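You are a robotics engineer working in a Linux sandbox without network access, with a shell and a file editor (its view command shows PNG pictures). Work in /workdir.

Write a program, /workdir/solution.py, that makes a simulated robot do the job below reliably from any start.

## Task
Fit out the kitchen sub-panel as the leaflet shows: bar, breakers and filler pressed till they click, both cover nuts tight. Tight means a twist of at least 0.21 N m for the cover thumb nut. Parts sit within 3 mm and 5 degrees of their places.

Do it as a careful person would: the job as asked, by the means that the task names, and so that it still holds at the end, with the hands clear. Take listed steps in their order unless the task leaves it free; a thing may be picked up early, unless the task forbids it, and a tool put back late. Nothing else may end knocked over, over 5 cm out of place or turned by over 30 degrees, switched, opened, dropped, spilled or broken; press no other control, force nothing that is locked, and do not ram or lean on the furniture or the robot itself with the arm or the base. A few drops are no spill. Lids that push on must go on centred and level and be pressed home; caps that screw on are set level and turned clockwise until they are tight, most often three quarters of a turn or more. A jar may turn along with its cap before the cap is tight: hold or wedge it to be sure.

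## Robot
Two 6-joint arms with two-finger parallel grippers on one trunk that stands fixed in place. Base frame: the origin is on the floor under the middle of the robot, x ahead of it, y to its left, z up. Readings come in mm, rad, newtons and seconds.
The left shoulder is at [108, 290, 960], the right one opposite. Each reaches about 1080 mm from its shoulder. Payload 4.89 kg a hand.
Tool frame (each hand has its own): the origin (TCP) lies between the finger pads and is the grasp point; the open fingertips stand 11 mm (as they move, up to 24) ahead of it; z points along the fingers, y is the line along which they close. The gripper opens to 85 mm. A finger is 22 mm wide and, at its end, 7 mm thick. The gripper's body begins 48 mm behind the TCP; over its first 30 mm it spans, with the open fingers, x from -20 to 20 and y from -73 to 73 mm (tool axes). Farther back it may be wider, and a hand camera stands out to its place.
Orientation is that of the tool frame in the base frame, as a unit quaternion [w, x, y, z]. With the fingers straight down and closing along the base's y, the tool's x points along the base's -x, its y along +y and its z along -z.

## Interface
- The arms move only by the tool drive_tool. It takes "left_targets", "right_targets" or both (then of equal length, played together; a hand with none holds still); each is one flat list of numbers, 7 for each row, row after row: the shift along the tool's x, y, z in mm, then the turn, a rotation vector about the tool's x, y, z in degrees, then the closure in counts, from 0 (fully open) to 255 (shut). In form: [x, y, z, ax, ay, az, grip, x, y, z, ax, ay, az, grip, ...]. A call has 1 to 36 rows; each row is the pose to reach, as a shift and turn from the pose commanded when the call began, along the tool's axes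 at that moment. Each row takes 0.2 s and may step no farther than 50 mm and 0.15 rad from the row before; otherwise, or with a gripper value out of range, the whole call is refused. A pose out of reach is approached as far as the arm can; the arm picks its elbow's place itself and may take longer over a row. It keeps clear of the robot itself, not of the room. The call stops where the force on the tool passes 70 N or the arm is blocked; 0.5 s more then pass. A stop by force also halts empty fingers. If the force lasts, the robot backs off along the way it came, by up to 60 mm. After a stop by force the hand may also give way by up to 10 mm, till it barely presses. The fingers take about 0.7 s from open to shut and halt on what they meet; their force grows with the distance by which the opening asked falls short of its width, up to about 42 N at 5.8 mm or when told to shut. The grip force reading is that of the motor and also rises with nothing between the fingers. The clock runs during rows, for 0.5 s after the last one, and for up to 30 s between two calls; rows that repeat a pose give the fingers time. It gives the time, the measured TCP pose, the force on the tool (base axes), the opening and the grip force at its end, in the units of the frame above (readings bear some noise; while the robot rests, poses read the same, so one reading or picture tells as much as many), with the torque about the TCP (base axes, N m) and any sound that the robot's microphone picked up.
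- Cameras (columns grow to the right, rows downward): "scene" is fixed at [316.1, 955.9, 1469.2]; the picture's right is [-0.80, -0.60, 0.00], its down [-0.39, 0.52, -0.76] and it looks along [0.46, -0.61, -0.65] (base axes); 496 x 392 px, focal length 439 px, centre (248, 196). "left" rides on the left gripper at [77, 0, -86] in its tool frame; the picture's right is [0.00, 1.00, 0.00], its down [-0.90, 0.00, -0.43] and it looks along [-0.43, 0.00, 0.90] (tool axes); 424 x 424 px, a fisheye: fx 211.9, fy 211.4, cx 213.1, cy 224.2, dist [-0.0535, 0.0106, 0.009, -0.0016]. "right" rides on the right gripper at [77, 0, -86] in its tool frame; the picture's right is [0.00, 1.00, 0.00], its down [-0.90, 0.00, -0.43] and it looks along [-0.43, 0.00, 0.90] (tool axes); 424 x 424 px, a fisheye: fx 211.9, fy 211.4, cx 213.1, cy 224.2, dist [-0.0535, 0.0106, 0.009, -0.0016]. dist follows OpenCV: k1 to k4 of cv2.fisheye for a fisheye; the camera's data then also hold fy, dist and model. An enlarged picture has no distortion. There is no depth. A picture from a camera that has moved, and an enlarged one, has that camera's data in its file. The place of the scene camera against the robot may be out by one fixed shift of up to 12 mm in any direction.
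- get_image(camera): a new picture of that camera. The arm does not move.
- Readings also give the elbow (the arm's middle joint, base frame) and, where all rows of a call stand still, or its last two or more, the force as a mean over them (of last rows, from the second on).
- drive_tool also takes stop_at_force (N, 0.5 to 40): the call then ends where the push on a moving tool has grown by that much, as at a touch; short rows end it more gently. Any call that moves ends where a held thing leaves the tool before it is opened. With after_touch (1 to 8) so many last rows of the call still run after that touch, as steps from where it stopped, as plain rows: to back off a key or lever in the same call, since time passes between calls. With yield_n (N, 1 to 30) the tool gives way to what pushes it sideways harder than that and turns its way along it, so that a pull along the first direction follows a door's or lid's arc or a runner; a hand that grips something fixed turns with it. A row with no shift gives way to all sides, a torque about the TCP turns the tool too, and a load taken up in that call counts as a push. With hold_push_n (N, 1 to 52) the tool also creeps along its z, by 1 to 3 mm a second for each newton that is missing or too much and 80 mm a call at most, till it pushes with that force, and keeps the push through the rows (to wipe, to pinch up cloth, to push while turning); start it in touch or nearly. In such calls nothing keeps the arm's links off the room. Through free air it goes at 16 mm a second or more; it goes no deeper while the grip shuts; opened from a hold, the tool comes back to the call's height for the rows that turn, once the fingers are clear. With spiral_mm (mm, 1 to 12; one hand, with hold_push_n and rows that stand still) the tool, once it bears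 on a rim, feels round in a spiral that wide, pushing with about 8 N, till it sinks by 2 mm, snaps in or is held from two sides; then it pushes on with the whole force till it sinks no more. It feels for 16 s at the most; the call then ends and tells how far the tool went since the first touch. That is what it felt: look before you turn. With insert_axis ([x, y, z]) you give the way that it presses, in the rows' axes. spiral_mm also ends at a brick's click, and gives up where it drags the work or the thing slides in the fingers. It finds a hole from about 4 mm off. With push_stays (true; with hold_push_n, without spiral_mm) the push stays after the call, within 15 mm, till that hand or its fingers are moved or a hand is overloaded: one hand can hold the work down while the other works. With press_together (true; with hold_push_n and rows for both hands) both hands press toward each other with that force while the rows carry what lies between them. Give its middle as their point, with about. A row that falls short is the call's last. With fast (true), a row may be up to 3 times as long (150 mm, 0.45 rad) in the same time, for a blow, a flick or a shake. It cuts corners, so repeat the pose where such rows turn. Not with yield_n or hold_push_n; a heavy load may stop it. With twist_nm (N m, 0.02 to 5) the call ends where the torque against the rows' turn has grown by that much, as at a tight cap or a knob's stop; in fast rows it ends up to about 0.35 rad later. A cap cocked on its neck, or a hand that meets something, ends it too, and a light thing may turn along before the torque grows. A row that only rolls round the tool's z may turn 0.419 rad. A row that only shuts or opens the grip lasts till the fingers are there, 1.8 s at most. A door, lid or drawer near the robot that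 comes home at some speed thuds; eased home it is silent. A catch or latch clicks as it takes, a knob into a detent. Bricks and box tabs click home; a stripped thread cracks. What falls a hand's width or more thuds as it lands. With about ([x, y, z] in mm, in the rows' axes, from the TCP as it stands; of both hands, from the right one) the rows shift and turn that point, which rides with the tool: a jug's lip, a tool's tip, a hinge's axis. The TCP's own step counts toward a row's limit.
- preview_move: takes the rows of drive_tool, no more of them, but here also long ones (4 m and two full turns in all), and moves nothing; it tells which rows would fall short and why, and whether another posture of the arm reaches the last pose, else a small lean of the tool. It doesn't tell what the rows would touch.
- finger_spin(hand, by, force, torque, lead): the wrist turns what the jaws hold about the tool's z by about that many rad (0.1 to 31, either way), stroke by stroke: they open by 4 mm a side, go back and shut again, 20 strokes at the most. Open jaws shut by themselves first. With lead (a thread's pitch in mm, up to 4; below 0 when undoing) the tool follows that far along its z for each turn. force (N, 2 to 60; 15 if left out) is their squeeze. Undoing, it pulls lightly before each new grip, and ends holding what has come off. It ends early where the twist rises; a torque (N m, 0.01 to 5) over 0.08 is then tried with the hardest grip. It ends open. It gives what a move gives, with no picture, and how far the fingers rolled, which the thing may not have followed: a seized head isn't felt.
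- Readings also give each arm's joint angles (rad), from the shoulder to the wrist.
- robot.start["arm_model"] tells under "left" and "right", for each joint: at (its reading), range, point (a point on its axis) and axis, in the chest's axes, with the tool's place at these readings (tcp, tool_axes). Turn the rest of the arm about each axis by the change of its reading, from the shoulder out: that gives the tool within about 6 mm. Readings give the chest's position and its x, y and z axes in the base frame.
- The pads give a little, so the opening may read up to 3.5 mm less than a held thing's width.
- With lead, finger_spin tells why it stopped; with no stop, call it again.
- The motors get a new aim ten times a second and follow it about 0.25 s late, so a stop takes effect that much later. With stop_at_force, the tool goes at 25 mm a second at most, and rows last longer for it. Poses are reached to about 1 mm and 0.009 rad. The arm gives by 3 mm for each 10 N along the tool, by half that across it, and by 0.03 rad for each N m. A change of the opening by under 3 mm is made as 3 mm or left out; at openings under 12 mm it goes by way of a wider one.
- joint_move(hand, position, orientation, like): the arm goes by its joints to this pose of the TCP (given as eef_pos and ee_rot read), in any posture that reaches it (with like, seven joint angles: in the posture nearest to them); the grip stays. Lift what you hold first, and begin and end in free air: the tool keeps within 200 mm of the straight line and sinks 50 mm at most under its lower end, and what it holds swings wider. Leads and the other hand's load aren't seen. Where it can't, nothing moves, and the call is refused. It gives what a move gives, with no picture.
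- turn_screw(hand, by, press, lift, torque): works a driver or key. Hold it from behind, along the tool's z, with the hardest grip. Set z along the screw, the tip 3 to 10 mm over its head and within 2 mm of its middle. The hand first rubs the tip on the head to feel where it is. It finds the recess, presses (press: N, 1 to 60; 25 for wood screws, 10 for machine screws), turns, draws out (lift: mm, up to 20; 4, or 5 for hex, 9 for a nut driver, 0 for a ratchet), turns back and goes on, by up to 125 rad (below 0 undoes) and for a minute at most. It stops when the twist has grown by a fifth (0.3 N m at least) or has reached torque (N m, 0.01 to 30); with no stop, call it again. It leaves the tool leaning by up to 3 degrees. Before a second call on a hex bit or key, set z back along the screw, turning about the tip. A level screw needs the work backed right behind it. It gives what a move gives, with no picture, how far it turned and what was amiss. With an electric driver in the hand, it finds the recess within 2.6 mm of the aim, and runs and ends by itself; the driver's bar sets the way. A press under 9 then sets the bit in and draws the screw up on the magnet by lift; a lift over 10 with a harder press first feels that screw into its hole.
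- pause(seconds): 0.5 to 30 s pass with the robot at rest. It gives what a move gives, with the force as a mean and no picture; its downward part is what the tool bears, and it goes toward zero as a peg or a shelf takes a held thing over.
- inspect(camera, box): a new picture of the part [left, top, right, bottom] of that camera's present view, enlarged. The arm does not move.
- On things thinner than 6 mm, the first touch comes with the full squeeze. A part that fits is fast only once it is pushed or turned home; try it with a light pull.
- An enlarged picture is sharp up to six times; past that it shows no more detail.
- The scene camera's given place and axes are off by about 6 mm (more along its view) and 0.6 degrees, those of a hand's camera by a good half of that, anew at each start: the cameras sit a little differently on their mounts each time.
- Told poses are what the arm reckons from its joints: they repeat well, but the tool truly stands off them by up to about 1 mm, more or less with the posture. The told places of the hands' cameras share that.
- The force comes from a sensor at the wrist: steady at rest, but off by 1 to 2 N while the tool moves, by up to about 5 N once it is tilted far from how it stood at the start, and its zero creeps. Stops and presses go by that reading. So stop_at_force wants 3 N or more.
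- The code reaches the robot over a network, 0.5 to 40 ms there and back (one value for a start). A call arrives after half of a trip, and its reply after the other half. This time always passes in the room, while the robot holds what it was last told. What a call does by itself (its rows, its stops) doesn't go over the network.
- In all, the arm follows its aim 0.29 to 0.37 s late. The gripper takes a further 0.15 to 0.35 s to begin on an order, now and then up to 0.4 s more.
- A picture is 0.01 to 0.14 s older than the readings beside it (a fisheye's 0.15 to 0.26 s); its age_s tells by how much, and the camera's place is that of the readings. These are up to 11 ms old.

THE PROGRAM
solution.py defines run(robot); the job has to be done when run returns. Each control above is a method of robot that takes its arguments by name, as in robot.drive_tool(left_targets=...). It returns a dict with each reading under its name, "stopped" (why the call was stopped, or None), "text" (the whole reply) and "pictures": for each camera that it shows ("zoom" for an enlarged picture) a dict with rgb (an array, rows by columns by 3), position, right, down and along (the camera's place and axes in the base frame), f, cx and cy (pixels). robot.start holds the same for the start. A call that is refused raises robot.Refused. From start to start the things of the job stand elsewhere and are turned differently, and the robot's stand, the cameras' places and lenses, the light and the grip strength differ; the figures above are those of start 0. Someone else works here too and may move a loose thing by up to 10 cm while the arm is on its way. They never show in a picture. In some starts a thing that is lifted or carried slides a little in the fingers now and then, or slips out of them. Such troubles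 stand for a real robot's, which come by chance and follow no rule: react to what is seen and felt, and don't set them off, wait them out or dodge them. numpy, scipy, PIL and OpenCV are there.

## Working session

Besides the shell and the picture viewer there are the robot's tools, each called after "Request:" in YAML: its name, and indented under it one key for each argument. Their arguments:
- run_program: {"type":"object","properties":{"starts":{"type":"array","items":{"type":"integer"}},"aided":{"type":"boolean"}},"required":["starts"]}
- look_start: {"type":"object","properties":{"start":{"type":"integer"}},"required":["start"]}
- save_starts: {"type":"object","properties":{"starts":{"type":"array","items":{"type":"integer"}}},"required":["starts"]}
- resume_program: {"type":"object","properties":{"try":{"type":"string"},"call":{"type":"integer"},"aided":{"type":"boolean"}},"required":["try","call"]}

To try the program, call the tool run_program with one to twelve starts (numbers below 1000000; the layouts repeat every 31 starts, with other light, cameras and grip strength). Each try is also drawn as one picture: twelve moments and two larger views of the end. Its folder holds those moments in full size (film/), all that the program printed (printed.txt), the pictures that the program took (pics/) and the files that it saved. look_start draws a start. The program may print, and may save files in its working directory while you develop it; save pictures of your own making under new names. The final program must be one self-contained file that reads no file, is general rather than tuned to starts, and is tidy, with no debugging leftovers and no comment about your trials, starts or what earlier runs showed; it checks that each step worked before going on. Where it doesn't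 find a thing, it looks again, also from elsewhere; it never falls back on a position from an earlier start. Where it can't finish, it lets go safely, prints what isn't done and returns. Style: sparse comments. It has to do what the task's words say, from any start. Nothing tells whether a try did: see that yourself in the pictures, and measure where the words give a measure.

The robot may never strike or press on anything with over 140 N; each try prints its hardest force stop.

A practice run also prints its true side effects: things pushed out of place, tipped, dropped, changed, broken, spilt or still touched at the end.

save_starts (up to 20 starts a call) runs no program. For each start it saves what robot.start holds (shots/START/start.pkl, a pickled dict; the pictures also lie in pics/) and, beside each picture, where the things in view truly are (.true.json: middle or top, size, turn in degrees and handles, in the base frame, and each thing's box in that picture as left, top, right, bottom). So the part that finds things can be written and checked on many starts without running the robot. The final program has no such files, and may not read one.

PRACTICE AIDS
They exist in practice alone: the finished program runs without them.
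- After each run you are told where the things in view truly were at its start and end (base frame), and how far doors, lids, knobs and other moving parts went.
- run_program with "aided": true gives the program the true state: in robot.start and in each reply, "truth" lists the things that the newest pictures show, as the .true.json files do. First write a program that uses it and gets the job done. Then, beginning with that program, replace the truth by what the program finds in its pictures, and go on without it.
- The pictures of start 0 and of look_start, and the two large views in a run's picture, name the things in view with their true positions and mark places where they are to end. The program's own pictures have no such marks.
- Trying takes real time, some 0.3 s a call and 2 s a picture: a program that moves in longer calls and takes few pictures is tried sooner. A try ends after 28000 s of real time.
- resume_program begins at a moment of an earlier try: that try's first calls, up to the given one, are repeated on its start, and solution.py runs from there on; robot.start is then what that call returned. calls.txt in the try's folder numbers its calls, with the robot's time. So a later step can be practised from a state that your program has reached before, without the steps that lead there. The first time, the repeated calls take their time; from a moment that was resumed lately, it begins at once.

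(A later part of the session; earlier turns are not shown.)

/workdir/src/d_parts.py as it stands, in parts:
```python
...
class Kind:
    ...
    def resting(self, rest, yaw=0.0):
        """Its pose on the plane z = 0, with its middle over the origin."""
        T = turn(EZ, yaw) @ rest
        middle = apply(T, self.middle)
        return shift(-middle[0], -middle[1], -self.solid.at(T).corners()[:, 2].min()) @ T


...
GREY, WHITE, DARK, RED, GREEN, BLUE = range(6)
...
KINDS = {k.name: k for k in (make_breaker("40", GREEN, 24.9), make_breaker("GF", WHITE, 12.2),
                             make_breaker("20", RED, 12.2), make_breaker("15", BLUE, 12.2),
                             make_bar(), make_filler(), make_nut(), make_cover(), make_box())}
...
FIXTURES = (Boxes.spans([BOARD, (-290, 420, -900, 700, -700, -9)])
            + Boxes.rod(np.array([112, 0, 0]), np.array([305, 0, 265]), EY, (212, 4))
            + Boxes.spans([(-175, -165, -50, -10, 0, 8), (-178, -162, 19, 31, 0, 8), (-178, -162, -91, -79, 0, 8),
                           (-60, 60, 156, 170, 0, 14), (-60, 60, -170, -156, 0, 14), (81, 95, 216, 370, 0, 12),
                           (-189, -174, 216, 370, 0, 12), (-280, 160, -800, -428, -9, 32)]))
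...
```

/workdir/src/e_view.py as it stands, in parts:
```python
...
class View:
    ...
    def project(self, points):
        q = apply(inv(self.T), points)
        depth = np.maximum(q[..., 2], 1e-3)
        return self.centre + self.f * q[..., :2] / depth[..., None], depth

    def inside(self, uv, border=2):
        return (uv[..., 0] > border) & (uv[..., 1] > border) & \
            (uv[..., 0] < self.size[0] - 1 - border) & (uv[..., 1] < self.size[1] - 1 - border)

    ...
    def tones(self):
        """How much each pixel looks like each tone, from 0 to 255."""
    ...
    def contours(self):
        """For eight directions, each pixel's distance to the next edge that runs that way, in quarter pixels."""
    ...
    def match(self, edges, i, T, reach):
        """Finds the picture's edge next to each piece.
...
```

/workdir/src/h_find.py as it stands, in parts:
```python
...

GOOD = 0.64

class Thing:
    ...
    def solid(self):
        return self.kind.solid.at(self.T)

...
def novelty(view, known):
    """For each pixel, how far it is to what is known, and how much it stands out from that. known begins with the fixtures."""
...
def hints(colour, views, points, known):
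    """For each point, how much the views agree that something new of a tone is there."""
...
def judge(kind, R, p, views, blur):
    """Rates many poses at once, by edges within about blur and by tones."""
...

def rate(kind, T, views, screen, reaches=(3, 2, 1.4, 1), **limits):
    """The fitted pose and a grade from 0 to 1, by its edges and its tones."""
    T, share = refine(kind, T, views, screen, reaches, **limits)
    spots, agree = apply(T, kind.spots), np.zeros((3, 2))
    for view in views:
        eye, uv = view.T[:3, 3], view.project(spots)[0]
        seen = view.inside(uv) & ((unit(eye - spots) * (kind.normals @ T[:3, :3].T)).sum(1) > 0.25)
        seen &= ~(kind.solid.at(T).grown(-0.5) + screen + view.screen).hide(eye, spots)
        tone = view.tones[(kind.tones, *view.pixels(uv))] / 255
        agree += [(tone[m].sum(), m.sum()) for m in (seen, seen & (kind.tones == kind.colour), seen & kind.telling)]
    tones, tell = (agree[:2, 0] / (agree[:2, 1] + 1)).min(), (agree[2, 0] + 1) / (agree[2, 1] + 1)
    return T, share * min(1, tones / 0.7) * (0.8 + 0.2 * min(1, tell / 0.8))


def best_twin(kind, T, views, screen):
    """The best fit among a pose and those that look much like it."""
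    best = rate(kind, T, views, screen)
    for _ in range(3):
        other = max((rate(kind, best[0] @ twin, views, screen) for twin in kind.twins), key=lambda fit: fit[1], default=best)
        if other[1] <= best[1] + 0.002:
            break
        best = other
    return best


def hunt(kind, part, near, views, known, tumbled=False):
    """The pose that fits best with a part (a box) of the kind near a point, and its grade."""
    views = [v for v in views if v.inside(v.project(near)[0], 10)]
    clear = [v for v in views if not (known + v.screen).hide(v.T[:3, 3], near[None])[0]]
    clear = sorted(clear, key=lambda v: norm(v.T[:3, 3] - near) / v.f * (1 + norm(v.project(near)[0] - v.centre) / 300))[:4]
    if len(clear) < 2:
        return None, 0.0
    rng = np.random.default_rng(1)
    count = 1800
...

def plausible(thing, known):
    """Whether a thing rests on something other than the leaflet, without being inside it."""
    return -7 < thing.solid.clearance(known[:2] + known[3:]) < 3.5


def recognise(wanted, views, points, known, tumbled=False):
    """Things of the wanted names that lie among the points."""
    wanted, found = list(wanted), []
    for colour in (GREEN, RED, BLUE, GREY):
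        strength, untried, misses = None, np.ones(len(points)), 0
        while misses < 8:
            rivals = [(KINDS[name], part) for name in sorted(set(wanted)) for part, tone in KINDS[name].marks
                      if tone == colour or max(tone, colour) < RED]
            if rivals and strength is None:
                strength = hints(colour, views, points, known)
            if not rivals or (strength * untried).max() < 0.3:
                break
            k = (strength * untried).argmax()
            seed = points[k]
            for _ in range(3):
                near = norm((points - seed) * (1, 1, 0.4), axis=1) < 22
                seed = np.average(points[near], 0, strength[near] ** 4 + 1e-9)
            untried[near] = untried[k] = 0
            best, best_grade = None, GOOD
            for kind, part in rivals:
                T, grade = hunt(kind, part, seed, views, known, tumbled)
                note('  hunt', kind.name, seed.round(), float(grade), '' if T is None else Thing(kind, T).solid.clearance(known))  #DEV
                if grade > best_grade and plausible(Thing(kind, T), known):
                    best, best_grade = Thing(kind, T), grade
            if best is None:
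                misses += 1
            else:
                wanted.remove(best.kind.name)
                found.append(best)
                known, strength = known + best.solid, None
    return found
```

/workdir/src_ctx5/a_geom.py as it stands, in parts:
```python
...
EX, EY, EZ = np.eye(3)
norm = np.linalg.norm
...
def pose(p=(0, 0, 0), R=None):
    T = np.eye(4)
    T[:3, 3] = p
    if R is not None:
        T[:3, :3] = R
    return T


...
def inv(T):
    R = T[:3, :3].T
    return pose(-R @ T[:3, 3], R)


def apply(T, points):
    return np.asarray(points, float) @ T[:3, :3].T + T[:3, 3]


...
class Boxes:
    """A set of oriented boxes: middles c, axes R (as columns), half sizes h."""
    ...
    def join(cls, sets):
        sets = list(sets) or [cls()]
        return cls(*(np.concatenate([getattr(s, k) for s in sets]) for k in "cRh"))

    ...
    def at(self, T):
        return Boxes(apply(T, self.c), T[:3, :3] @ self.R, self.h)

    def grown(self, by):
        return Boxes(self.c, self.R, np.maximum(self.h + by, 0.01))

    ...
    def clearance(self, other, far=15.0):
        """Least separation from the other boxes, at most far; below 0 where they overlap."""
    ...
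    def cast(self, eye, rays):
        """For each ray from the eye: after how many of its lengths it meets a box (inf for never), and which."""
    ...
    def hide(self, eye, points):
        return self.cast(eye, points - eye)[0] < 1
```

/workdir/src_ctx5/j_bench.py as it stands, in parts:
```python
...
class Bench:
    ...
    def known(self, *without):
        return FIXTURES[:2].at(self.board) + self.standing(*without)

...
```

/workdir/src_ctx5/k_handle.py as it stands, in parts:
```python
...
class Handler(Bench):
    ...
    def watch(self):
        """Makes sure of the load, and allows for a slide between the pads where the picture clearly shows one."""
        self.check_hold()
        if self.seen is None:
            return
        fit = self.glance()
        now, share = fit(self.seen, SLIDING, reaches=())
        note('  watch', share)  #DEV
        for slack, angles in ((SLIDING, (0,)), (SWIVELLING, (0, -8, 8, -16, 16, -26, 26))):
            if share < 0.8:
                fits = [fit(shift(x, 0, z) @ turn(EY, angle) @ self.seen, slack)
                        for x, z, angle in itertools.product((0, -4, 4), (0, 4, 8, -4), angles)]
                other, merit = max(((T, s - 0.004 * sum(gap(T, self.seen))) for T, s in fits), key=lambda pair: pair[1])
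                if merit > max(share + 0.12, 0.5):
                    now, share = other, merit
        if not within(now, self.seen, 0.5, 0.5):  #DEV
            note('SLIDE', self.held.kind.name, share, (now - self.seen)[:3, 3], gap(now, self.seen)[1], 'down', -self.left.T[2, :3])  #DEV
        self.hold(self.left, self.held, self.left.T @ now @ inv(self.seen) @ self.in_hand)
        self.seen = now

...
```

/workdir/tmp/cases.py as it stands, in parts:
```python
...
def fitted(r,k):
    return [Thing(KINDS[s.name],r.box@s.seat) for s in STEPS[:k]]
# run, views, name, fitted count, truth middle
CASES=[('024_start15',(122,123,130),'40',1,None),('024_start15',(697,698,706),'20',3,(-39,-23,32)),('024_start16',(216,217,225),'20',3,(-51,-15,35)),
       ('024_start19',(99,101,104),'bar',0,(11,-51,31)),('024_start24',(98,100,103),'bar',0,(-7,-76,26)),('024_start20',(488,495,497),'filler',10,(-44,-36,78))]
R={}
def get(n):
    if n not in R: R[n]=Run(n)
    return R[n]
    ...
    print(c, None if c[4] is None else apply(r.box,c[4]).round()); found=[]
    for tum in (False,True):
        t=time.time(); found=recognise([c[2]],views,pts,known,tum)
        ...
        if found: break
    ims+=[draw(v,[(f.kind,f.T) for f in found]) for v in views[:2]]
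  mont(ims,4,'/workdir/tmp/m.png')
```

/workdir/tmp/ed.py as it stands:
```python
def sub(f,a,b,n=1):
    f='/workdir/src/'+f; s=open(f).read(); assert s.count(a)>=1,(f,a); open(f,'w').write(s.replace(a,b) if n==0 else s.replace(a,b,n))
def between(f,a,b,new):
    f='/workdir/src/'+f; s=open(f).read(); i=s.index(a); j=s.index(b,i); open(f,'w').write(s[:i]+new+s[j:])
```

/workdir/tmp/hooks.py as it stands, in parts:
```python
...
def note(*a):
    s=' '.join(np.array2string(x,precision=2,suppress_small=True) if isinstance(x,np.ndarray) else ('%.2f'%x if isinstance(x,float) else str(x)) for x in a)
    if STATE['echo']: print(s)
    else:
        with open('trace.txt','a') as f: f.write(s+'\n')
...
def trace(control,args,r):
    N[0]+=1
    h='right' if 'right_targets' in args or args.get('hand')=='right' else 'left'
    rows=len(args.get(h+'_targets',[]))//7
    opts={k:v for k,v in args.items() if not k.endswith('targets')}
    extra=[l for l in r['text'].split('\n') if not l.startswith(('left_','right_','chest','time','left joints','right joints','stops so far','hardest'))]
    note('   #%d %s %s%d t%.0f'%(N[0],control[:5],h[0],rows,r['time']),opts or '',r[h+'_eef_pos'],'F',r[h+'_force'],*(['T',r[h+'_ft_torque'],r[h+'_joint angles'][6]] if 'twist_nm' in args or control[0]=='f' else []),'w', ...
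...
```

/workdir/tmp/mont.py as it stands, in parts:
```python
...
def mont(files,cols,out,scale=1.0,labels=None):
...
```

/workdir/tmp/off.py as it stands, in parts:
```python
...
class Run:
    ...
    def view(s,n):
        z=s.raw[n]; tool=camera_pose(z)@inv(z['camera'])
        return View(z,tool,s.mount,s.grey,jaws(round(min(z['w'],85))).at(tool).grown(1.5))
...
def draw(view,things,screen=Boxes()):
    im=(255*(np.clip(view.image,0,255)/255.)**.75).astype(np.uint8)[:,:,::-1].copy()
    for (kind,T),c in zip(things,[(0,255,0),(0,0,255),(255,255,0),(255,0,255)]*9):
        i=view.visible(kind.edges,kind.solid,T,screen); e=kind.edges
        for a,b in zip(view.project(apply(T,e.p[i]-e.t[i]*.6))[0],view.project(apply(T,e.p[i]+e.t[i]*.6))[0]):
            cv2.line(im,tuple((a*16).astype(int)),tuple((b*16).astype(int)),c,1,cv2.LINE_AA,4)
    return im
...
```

View /workdir/tmp/m.png

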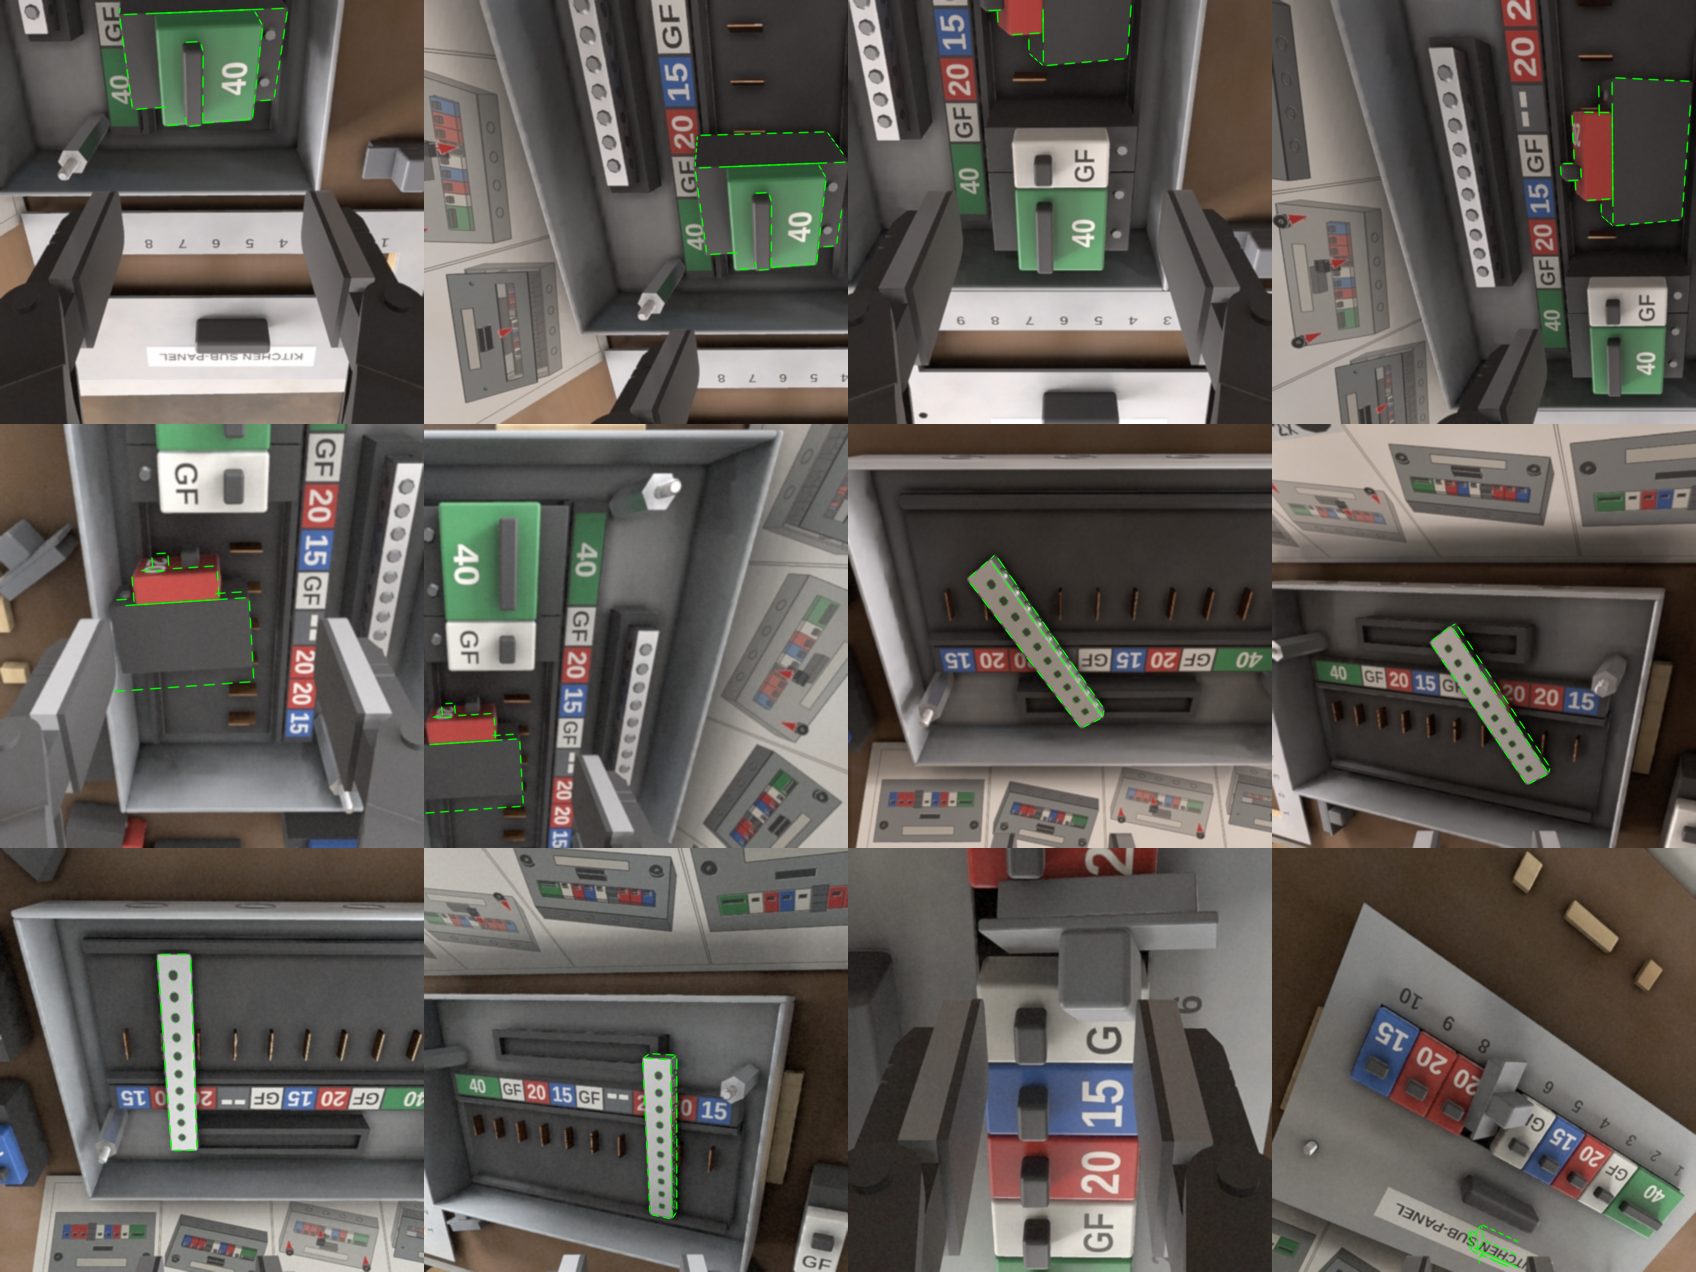

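```bash
cd /workdir/tmp; python3 - <<'E'
from ed import *
sub('h_find.py','GOOD = 0.64','GOOD, SURE = 0.64, 0.82')
between('h_find.py','def hunt(','def plausible(','''def guesses(kind, part, near, known, tumble, count=1800):
    """Orientations of a kind, and places near a point for a part of it. tumble is their spread (rad) round its rests."""
    rng = np.random.default_rng(1)
    rests = np.array([kind.resting(rest) for rest in kind.rests])[rng.integers(len(kind.rests), size=count)]
    R = (Rotation.from_rotvec(np.outer(rng.uniform(0, 2 * np.pi, count), EZ))
         * Rotation.from_rotvec(rng.normal(size=(count, 3)) * tumble)).as_matrix() @ rests[:, :3, :3]
    mark = near + (R @ (rng.uniform(-0.6, 0.6, (count, 3, 1)) * part.h.T))[..., 0] + rng.normal(size=(count, 3)) * (2 + 3 * tumble)
    if not tumble:
        floor = near[2] - min(known.cast(near, -EZ[None])[0][0], 70)
        mark[:, 2] = floor + rests[:, 2, :3] @ part.c[0] + rests[:, 2, 3] + rng.uniform(-4, 8, count).clip(0)
    return R, mark


def evolve(kind, part, R, mark, views):
    """The few best poses that come of varying the guesses and picking among them, over and over."""
    rng = np.random.default_rng(2)
    for keep, blur, spread in ((60, 5, 3.5), (40, 4, 2.5), (24, 3, 1.6), (12, 2, 1), (3, 1.5, 0)):
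        order = np.argsort(-judge(kind, R, mark - R @ part.c[0], views, blur))[:600]
        R, mark = R[order], mark[order]
        chosen = []
        for n in range(len(R)):
            if len(chosen) < keep and all(norm(mark[n] - mark[m]) + 25 * norm(R[n] - R[m]) > 8 for m in chosen):
                chosen.append(n)
        R, mark = R[chosen], mark[chosen]
        if spread:
            parent = np.arange(900) % len(R)
            noise = rng.normal(size=(900, 6)) * spread * (np.arange(900) >= len(R))[:, None] * rng.uniform(0.3, 1.2, (900, 1))
            R, mark = Rotation.from_rotvec(noise[:, :3] / min(kind.radius, 35) * 1.5).as_matrix() @ R[parent], mark[parent] + noise[:, 3:]
    return [pose(m - r @ part.c[0], r) for r, m in zip(R, mark)]


def hunt(kind, part, near, views, known, tumbled=False):
    """The pose that fits best with a part (a box) of the kind near a point, and its grade."""
    views = [v for v in views if v.inside(v.project(near)[0], 10)]
    clear = [v for v in views if not (known + v.screen).hide(v.T[:3, 3], near[None])[0]]
    clear = sorted(clear, key=lambda v: norm(v.T[:3, 3] - near) / v.f * (1 + norm(v.project(near)[0] - v.centre) / 300))[:4]
    screen, best = known.grown(-1), (None, 0.0)
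    for tumble in (0, 0.3, 1.5) if tumbled else (0,):
        if len(clear) > 1 and best[1] < SURE:
            poses = evolve(kind, part, *guesses(kind, part, near, known, tumble), clear)
            fit = max((rate(kind, T, views, screen) for T in poses), key=grade_of)
            best = max(best, best_twin(kind, fit[0], views, screen) if fit[1] > 0.25 else fit, key=grade_of)
    return best


''')
sub('h_find.py','''def rate(kind, T''','''def grade_of(fit):
    return fit[1]


def rate(kind, T''')
sub('h_find.py','key=lambda fit: fit[1]','key=grade_of',0)
sub('k_handle.py','key=lambda fit: fit[1]','key=grade_of',0)
sub('k_handle.py','key=lambda pair: pair[1]','key=grade_of',0)
sub('l_job.py','key=lambda fit: fit[1]','key=grade_of',0)
s=open('/workdir/src/h_find.py').read()
s=s[:s.index('def recognise(')]+'''def recognise(wanted, views, points, known, tumbled=False):
    """Things of the wanted names that lie among the points. Of tumbled ones, doubtful fits wait for better ones."""
    wanted, found, doubtful = list(wanted), [], []

    def accept(thing):
        nonlocal known
        wanted.remove(thing.kind.name)
        found.append(thing)
        known += thing.solid

    for colour in (GREEN, RED, BLUE, GREY):
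        strength, untried, misses = None, np.ones(len(points)), 0
        while misses < 8 + 4 * tumbled:
            rivals = [(KINDS[name], part) for name in sorted(set(wanted)) for part, tone in KINDS[name].marks
                      if tone == colour or max(tone, colour) < RED]
            if rivals and strength is None:
                strength = hints(colour, views, points, known)
            if not rivals or (strength * untried).max() < 0.3:
                break
            k = (strength * untried).argmax()
            seed = points[k]
            for _ in range(3):
                near = norm((points - seed) * (1, 1, 0.4), axis=1) < 22
                seed = np.average(points[near], 0, strength[near] ** 4 + 1e-9)
            untried[near] = untried[k] = 0
            fits = [(Thing(kind, T), grade) for kind, part in rivals
                    for T, grade in [hunt(kind, part, seed, views, known, tumbled)] if grade > GOOD]
            note('  hunt', seed.round(), *(x for t, g in fits for x in (t.kind.name, float(g), t.solid.clearance(known))))  #DEV
            thing, grade = max((fit for fit in fits if plausible(fit[0], known)), key=grade_of, default=(None, 0))
            if grade > (SURE if tumbled else GOOD):
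                accept(thing)
                strength = None
            else:
                misses += 1
                doubtful += [(thing, grade)] * (grade > GOOD)
    for thing, _ in sorted(doubtful, key=grade_of, reverse=True):
        if thing.kind.name in wanted and plausible(thing, known):
            accept(thing)
    return found


'''
open('/workdir/src/h_find.py','w').write(s)
E
sed -i 's/for tum in (False,True)/for tum in (True,)/' cases.py; python3 cases.py; sed -n '/DROP/,$p' ../runs/024_start20/trace.txt | grep -n "" | sed -n '/DROP filler/,$p' | head -60 | cut -c1-150
```

```text
('024_start15', (122, 123, 130), '40', 1, None) None
  hunt [812. 426. 797.] 40 0.69 -1.76
1:DROP filler plate 16 20
2:   #487 drive l20 t1145  [866.4, 324.6, 891.0] F [1.7, -0.7, -0.8] w 27.60 0.00  
3:  watch 0.27
4:SLIDE filler 0.56 [-0.06  0.01  7.78] 0.00 down [-0.01  0.    1.  ]
5:   #489 drive l4 t1147  [866.3, 324.5, 883.7] F [1.8, -0.4, -1.0] w 0.00 36.20  
6:   #490 drive l36 t1150 {'stop_at_force': 5} [866.6, 324.5, 873.6] F [2.5, -0.2, 0.1] w 0.00 36.20 STOP stopped in row 15 (left hand): force got 
7:TROUBLE the filler slipped out
8:   #491 drive l5 t1152  [866.6, 324.5, 873.6] F [2.5, -0.3, -0.2] w 0.00 36.40  
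9:   #492 drive l1 t1154  [866.7, 324.7, 874.8] F [2.7, 0.4, 2.3] w 30.10 0.10  
10:   #493 drive l7 t1156  [866.6, 324.5, 923.1] F [2.1, 0.1, -1.5] w 30.10 0.10  
11:   #494 drive l12 t1159  [891.6, 306.6, 1001.2] F [0.6, 0.2, -1.3] w 30.10 0.00  
12:   #496 drive l17 t1163  [883.1, 372.3, 998.1] F [1.4, -0.4, -1.6] w 30.10 0.20  
13:   #498 drive l22 t1168  [899.7, 372.7, 995.9] F [1.0, 0.0, -0.7] w 30.10 0.10  
14:  hunt filler [822. 230. 825.] 0.51 -6.09
15:  hunt filler [823. 251. 827.] 0.56 -3.80
16:  hunt filler [823. 275. 827.] 0.45 -6.47
17:  hunt filler [823. 299. 827.] 0.52 -10.51
18:  hunt filler [824. 323. 827.] 0.54 -3.43
19:  hunt filler [824. 347. 827.] 0.51 -5.67
20:  hunt filler [825. 371. 827.] 0.50 -10.95
21:  hunt filler [825. 395. 827.] 0.49 -4.29
22:  hunt filler [822. 230. 825.] 0.48 -8.77
23:  hunt filler [823. 251. 827.] 0.52 -16.83
24:  hunt filler [823. 275. 827.] 0.54 -1.38
25:  hunt filler [823. 299. 827.] 0.54 -14.31
26:  hunt filler [824. 323. 827.] 0.56 -7.71
27:  hunt filler [824. 347. 827.] 0.59 -7.66
28:  hunt filler [825. 371. 827.] 0.68 -15.43
29:  hunt filler [825. 395. 827.] 0.68 -9.06
30:   #500 drive l17 t1176  [838.4, 386.5, 950.7] F [1.4, -0.1, -1.3] w 30.10 0.00  
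31:   #502 drive l12 t1179  [805.9, 202.8, 999.3] F [1.5, 0.5, -0.8] w 30.10 0.10  
32:   #504 drive l22 t1184  [752.6, 246.9, 999.6] F [1.9, -0.9, -0.3] w 30.10 0.10  
33:   #506 drive l9 t1187  [859.1, 308.7, 972.8] F [2.6, -0.4, 0.4] w 30.10 0.00  
34:   #508 drive l10 t1190  [769.7, 460.1, 995.5] F [0.9, -1.2, -1.8] w 30.10 0.10  
35:   #510 drive l18 t1194  [841.1, 546.6, 949.9] F [1.6, -1.2, -1.4] w 30.10 0.10  
36:   #512 drive l15 t1198  [924.4, 332.7, 985.5] F [2.0, -0.6, -1.6] w 30.10 0.00  
37:   #514 drive l28 t1204  [906.2, 297.7, 995.2] F [2.1, -0.7, -1.5] w 30.10 0.10  
38:   #516 drive l21 t1209  [893.1, 185.9, 992.8] F [1.4, -0.1, 0.1] w 30.10 0.00  
39:   #518 drive l7 t1212  [896.6, 346.4, 992.9] F [1.2, -0.7, 0.0] w 30.10 0.00  
40:   #520 drive l22 t1217  [895.1, 403.2, 999.5] F [0.8, -0.3, -1.8] w 30.10 0.10  
41:   #522 drive l23 t1222  [896.6, 540.4, 953.6] F [0.9, -0.6, -2.4] w 30.10 0.00  
42:  recheck nut 0.90 0.35 1.47 
43:  hunt filler [1015.  175.  792.] 0.65 -16.70
44:  hunt filler [818. 258. 826.] 0.48 -5.02
45:  hunt filler [825. 357. 827.] 0.58 -8.41
46:  hunt filler [824. 322. 827.] 0.47 -2.65
47:  hunt filler [822. 235. 826.] 0.48 -3.12
48:  hunt filler [822. 469. 826.] 0.47 -3.48
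49:  hunt filler [818. 281. 826.] 0.50 2.46
50:  hunt filler [865. 327. 811.] 0.60 -16.44
51:  recheck nut 0.90 0.35 1.47 
52:  hunt filler [1015.  175.  792.] 0.64 -17.22
53:  hunt filler [818. 258. 826.] 0.48 -7.11
54:  hunt filler [825. 357. 827.] 0.57 -17.18
55:  hunt filler [824. 322. 827.] 0.53 -8.17
56:  hunt filler [822. 235. 826.] 0.44 -13.60
57:  hunt filler [822. 469. 826.] 0.53 -15.23
58:  hunt filler [818. 281. 826.] 0.60 -10.60
59:  hunt filler [865. 327. 811.] 0.56 -15.85
60:   #524 drive l9 t1234  [801.0, 523.9, 989.3] F [2.8, 0.0, -0.3] w 30.10 0.00  Traceback (most recent call last):
  File "/workdir/tmp/cases.py", line 20, in <module>
    t=time.time(); found=recognise([c[2]],views,pts,known,tum)
                         ~~~~~~~~~^^^^^^^^^^^^^^^^^^^^^^^^^^^^
  File "/workdir/src/h_find.py", line 190, in recognise
    doubtful += [(thing, grade)] * (grade > GOOD)
                ~~~~~~~~~~~~~~~~~^~~~~~~~~~~~~~~~
TypeError: can't multiply sequence by non-int of type 'numpy.bool'
```

View /workdir/tmp/m.png

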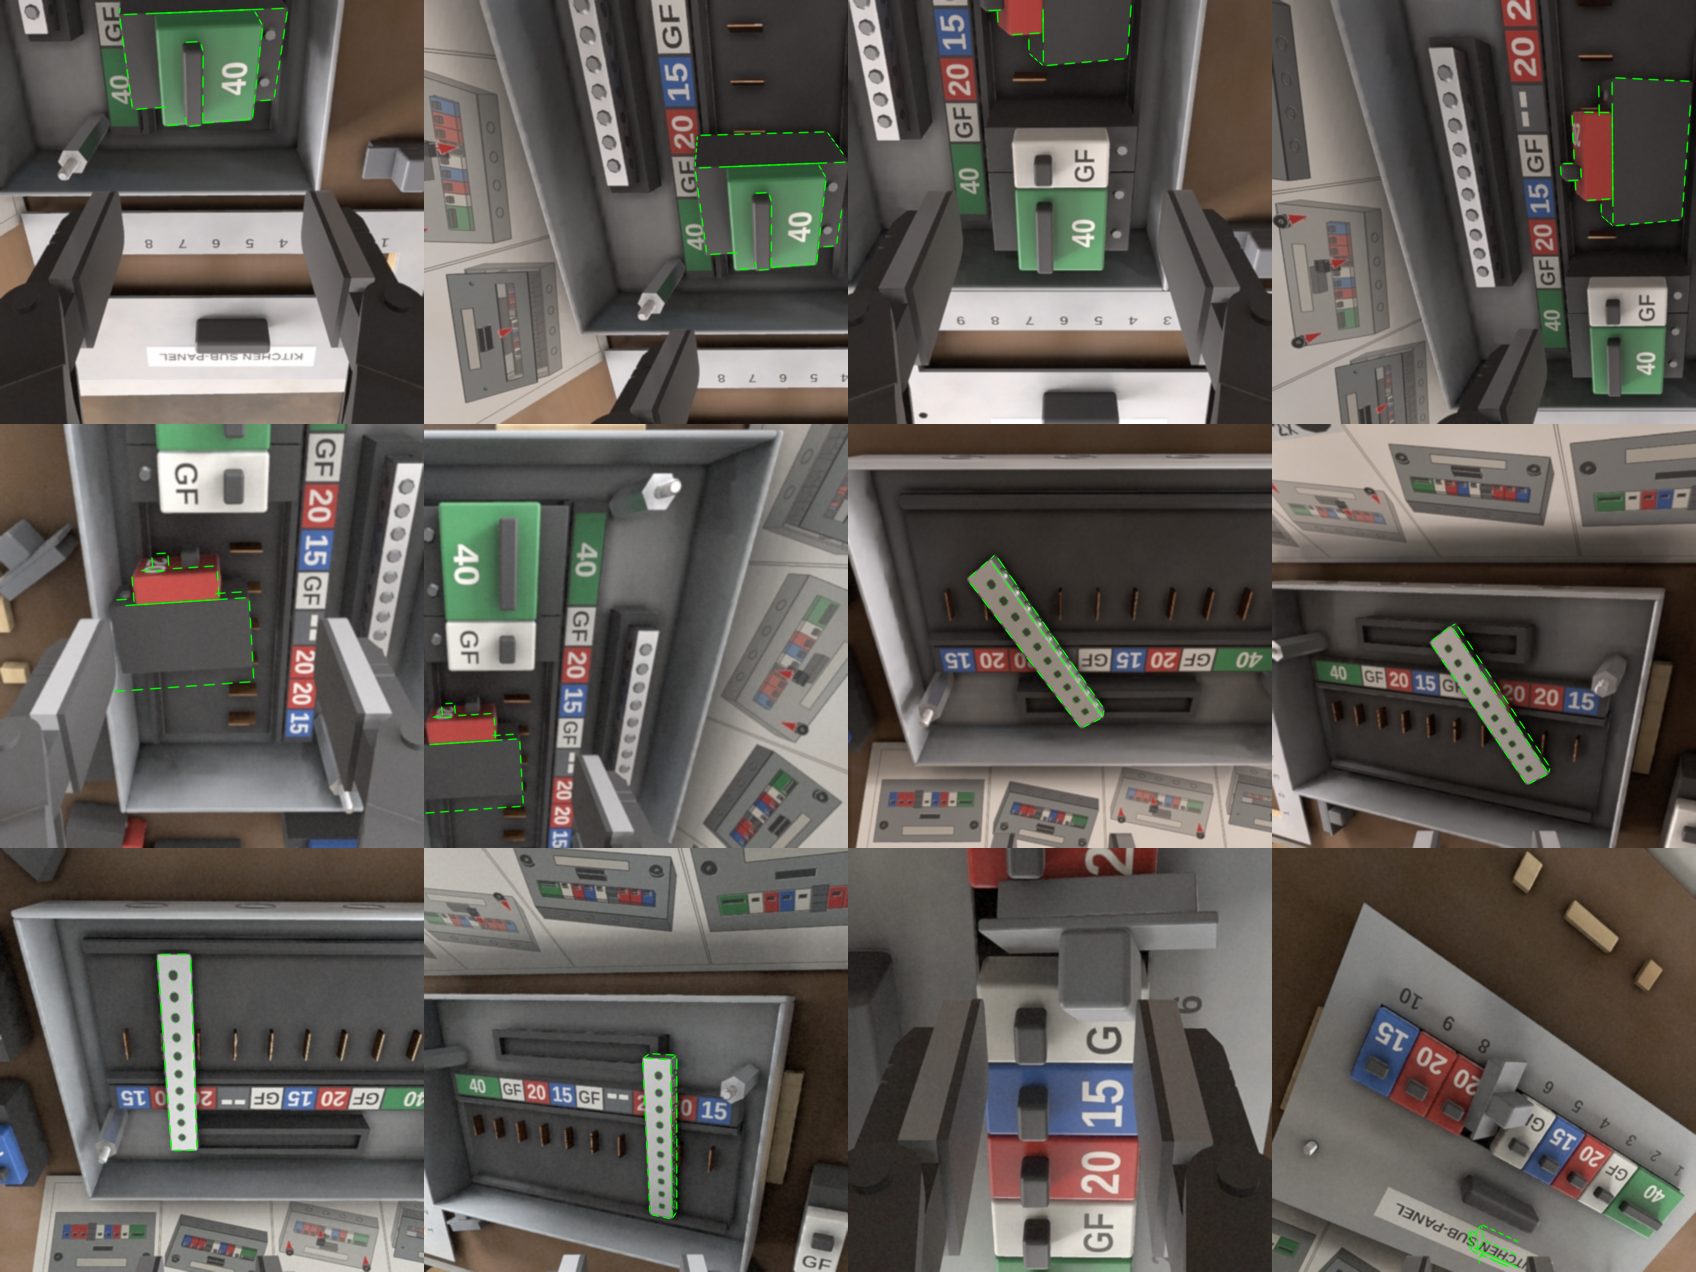

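```bash
cd /workdir/tmp; python3 - <<'E'
from ed import *
sub('h_find.py','''                doubtful += [(thing, grade)] * (grade > GOOD)
''','''                doubtful += [(thing, grade)] if thing else []
''')
E
python3 - <<'E'
import re
for s in (15,16,19,24,20,26,28,29,44):
    L=open(f'/workdir/runs/024_start{s}/trace.txt').read().split('\n')
    for i,l in enumerate(L):
        if l.startswith('DROP'):
            j=next(k for k in range(i,len(L)) if L[k].startswith('TROUBLE'))
            ns=[]
            prev=None
            for k in range(j,len(L)):
                m=re.match(r'   #(\d+)',L[k])
                if m:
                    if prev and int(m[1])>prev+1: ns.append(prev+1)
                    prev=int(m[1])
                elif 'hunt' in L[k] or L[k].startswith('cover'): ns.append(prev+1); break
            print(s,l,ns,L[j])
E
```

```text
15 DROP 40 breaker in slot 1 11 16 [130, 132, 134] TROUBLE the 40 slipped out
15 DROP 20 breaker in slot 4 10 14 [706, 708, 710] TROUBLE the 20 slipped out
15 DROP 15 breaker in slot 5 8 12 [1921, 1923, 1925] TROUBLE the 15 is askew in the hand
16 DROP 40 breaker in slot 1 9 16 [129, 131, 133] TROUBLE the 40 slipped out
16 DROP 20 breaker in slot 4 7 14 [225, 227, 229] TROUBLE the 20 slipped out
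19 DROP neutral bar 23 35 [99, 101, 104] TROUBLE the left hand did not arrive: out of reach
24 DROP neutral bar 25 36 [98, 100, 103] TROUBLE drive_tool was refused: row 1 steps farther than a row can; nothing moved
20 DROP filler plate 16 20 [495, 497, 499] TROUBLE the filler slipped out
26 DROP cover 17 21 [452, 454] TROUBLE the cover slipped out
28 DROP cover 6 21 [370, 372] TROUBLE the left hand did not arrive: out of reach
29 DROP cover 17 21 [362, 364] TROUBLE the cover slipped out
44 DROP cover 17 21 [466, 468] TROUBLE a part slipped out of the left hand
```

```bash
cd /workdir/tmp; python3 - <<'E'
s=open('cases.py').read()
s=s.replace('(122,123,130)','(130,132,134)').replace('(697,698,706)','(706,708,710)').replace('(216,217,225)','(225,227,229)').replace('(488,495,497)','(495,497,499)').replace('for v in views[:2]]','for v in views]').replace('mont(ims,4,\'/workdir/tmp/m.png\')','mont(ims,6,\'/workdir/tmp/m.png\',.7)')
open('cases.py','w').write(s)
E
python3 cases.py; grep -B3 -A4 "^DROP" ../runs/024_start24/trace.txt | cut -c1-160
```

```text
('024_start15', (130, 132, 134), '40', 1, None) None
  hunt [804. 435. 809.] 40 0.92 0.59
  tumbled True [(array([-34.,  64.,  57.]), 18)] 1.2s
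('024_start15', (706, 708, 710), '20', 3, (-39, -23, 32)) [810. 338. 785.]
  hunt [834. 349. 797.] 20 0.91 -0.67
  tumbled True [(array([-30., -14.,  35.]), 70)] 1.0s
('024_start16', (225, 227, 229), '20', 3, (-51, -15, 35)) [795. 331. 789.]
  hunt [794. 349. 796.] 20 0.86 0.27
  tumbled True [(array([-51., -15.,  35.]), 90)] 1.0s
('024_start19', (99, 101, 104), 'bar', 0, (11, -51, 31)) [857. 294. 784.]
  hunt [897. 326. 801.] bar 0.88 -0.10
  tumbled True [(array([ 11., -50.,  31.]), 82)] 1.9s
('024_start24', (98, 100, 103), 'bar', 0, (-7, -76, 26)) [838. 282. 779.]
  hunt [891. 281. 788.] bar 0.84 -22.01
  hunt [843. 281. 789.] bar 0.89 -1.02
  tumbled True [(array([ -6., -77.,  26.]), 89)] 2.9s
('024_start20', (495, 497, 499), 'filler', 10, (-44, -36, 78)) [855. 327. 831.]
  hunt [837. 302. 828.] filler 0.67 -3.39
  hunt [890. 332. 823.] filler 0.67 -17.44
  hunt [900. 356. 827.] filler 0.66 -13.96
  hunt [837. 275. 826.]
  hunt [960. 337. 827.] filler 0.64 1.56
  hunt [959. 304. 826.] filler 0.69 -16.42
  hunt [864. 325. 800.] filler 0.69 -6.81
  hunt [912. 483. 825.]
  hunt [836. 259. 826.]
  hunt [846. 339. 825.]
  hunt [960. 368. 826.] filler 0.70 -5.83
  hunt [960. 385. 825.] filler 0.78 -7.99
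  tumbled True [(array([63., 26., 64.]), 10)] 8.2s
   #90 drive r8 t234  [619.4, 101.4, 957.5] F [-0.1, -0.4, -1.8] w 36.00 0.10  
  sight bar 0.96 [-0.09  0.01 -0.33]
   #92 drive r33 t242  [480.1, -480.2, 1099.9] F [0.1, 0.5, -0.2] w 36.00 0.20  
DROP neutral bar 25 36
   #93 drive l29 t248  [872.5, 306.5, 889.3] F [0.0, 0.4, 0.1] w 23.90 0.00  
TROUBLE drive_tool was refused: row 1 steps farther than a row can; nothing moved
   #94 drive l5 t250  [872.6, 306.5, 889.2] F [-0.4, 0.3, 0.0] w 0.00 43.50  
   #95 drive l1 t252  [872.6, 306.5, 889.2] F [-0.1, 0.1, 0.1] w 30.00 0.00  
```

View /workdir/tmp/m.png

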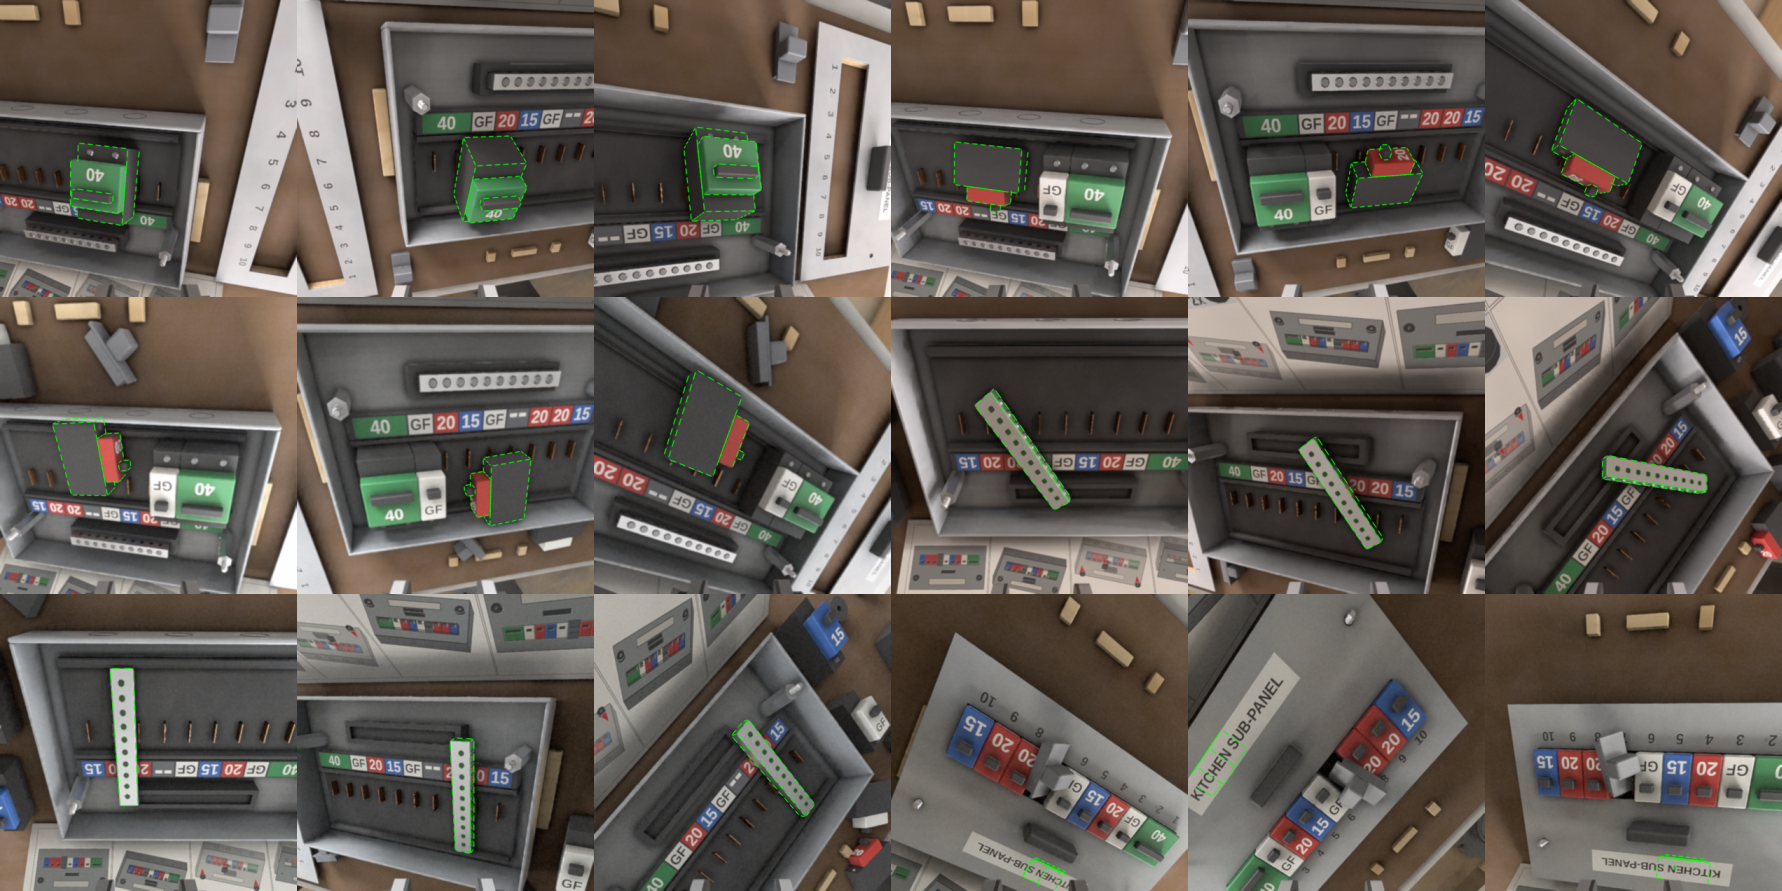

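```bash
cd /workdir/tmp; cat > t9.py <<'E'
from cases import *
c=CASES[5]; r=get(c[0]); views=[r.view(n) for n in c[1]]
known=FIXTURES.at(r.box)+Boxes.join(t.solid for t in [Thing(KINDS['box'],r.box)]+fitted(r,c[3]))
k=KINDS['filler']; part=k.marks[0][0]; near=apply(r.box,c[4])
fits=[]
for tum in (0.3,1.5):
  for count in (1800,10000):
    R_,m=guesses(k,part,near,known,tum,count)
    P=evolve(k,part,R_,m,views)
    f=max((rate(k,T,views,known.grown(-1)) for T in P),key=grade_of); fits.append(f)
    t=Thing(k,f[0]); print(tum,count,round(f[1],2),apply(inv(r.box),t.middle).round(),round(t.tilt),t.solid.clearance(known),judge(k,f[0][None,:3,:3],f[0][None,:3,3],views,1.5))
f=max(fits,key=grade_of)
ims=[]
for v in views:
    uv=v.project(near)[0].astype(int)
    im=draw(v,[(k,f[0])]); ims.append(cv2.resize(im[max(uv[1]-70,0):uv[1]+70,max(uv[0]-70,0):uv[0]+70],None,fx=3,fy=3,interpolation=cv2.INTER_CUBIC))
for v in views:
    far,new=novelty(v,known); ims.append(np.dstack([(v.tones[GREY]*new).astype(np.uint8)]*3))
for v in views: ims.append(np.dstack([255*(v.contours.min(0)==0).astype(np.uint8)]*3))
mont(ims,3,'/workdir/tmp/m.png')
E
python3 t9.py
```

```text
0.3 1800 0.69 [-43. -37.  77.] 54 -3.050339827395542 [1.2920939]
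0.3 10000 0.69 [-43. -37.  80.] 44 -0.5810556505029181 [1.26042602]
1.5 1800 0.67 [-43. -36.  80.] 47 -0.48565385426872354 [1.25794234]
1.5 10000 0.62 [-42. -22.  77.] 33 -14.936972448514144 [1.18210841]
```

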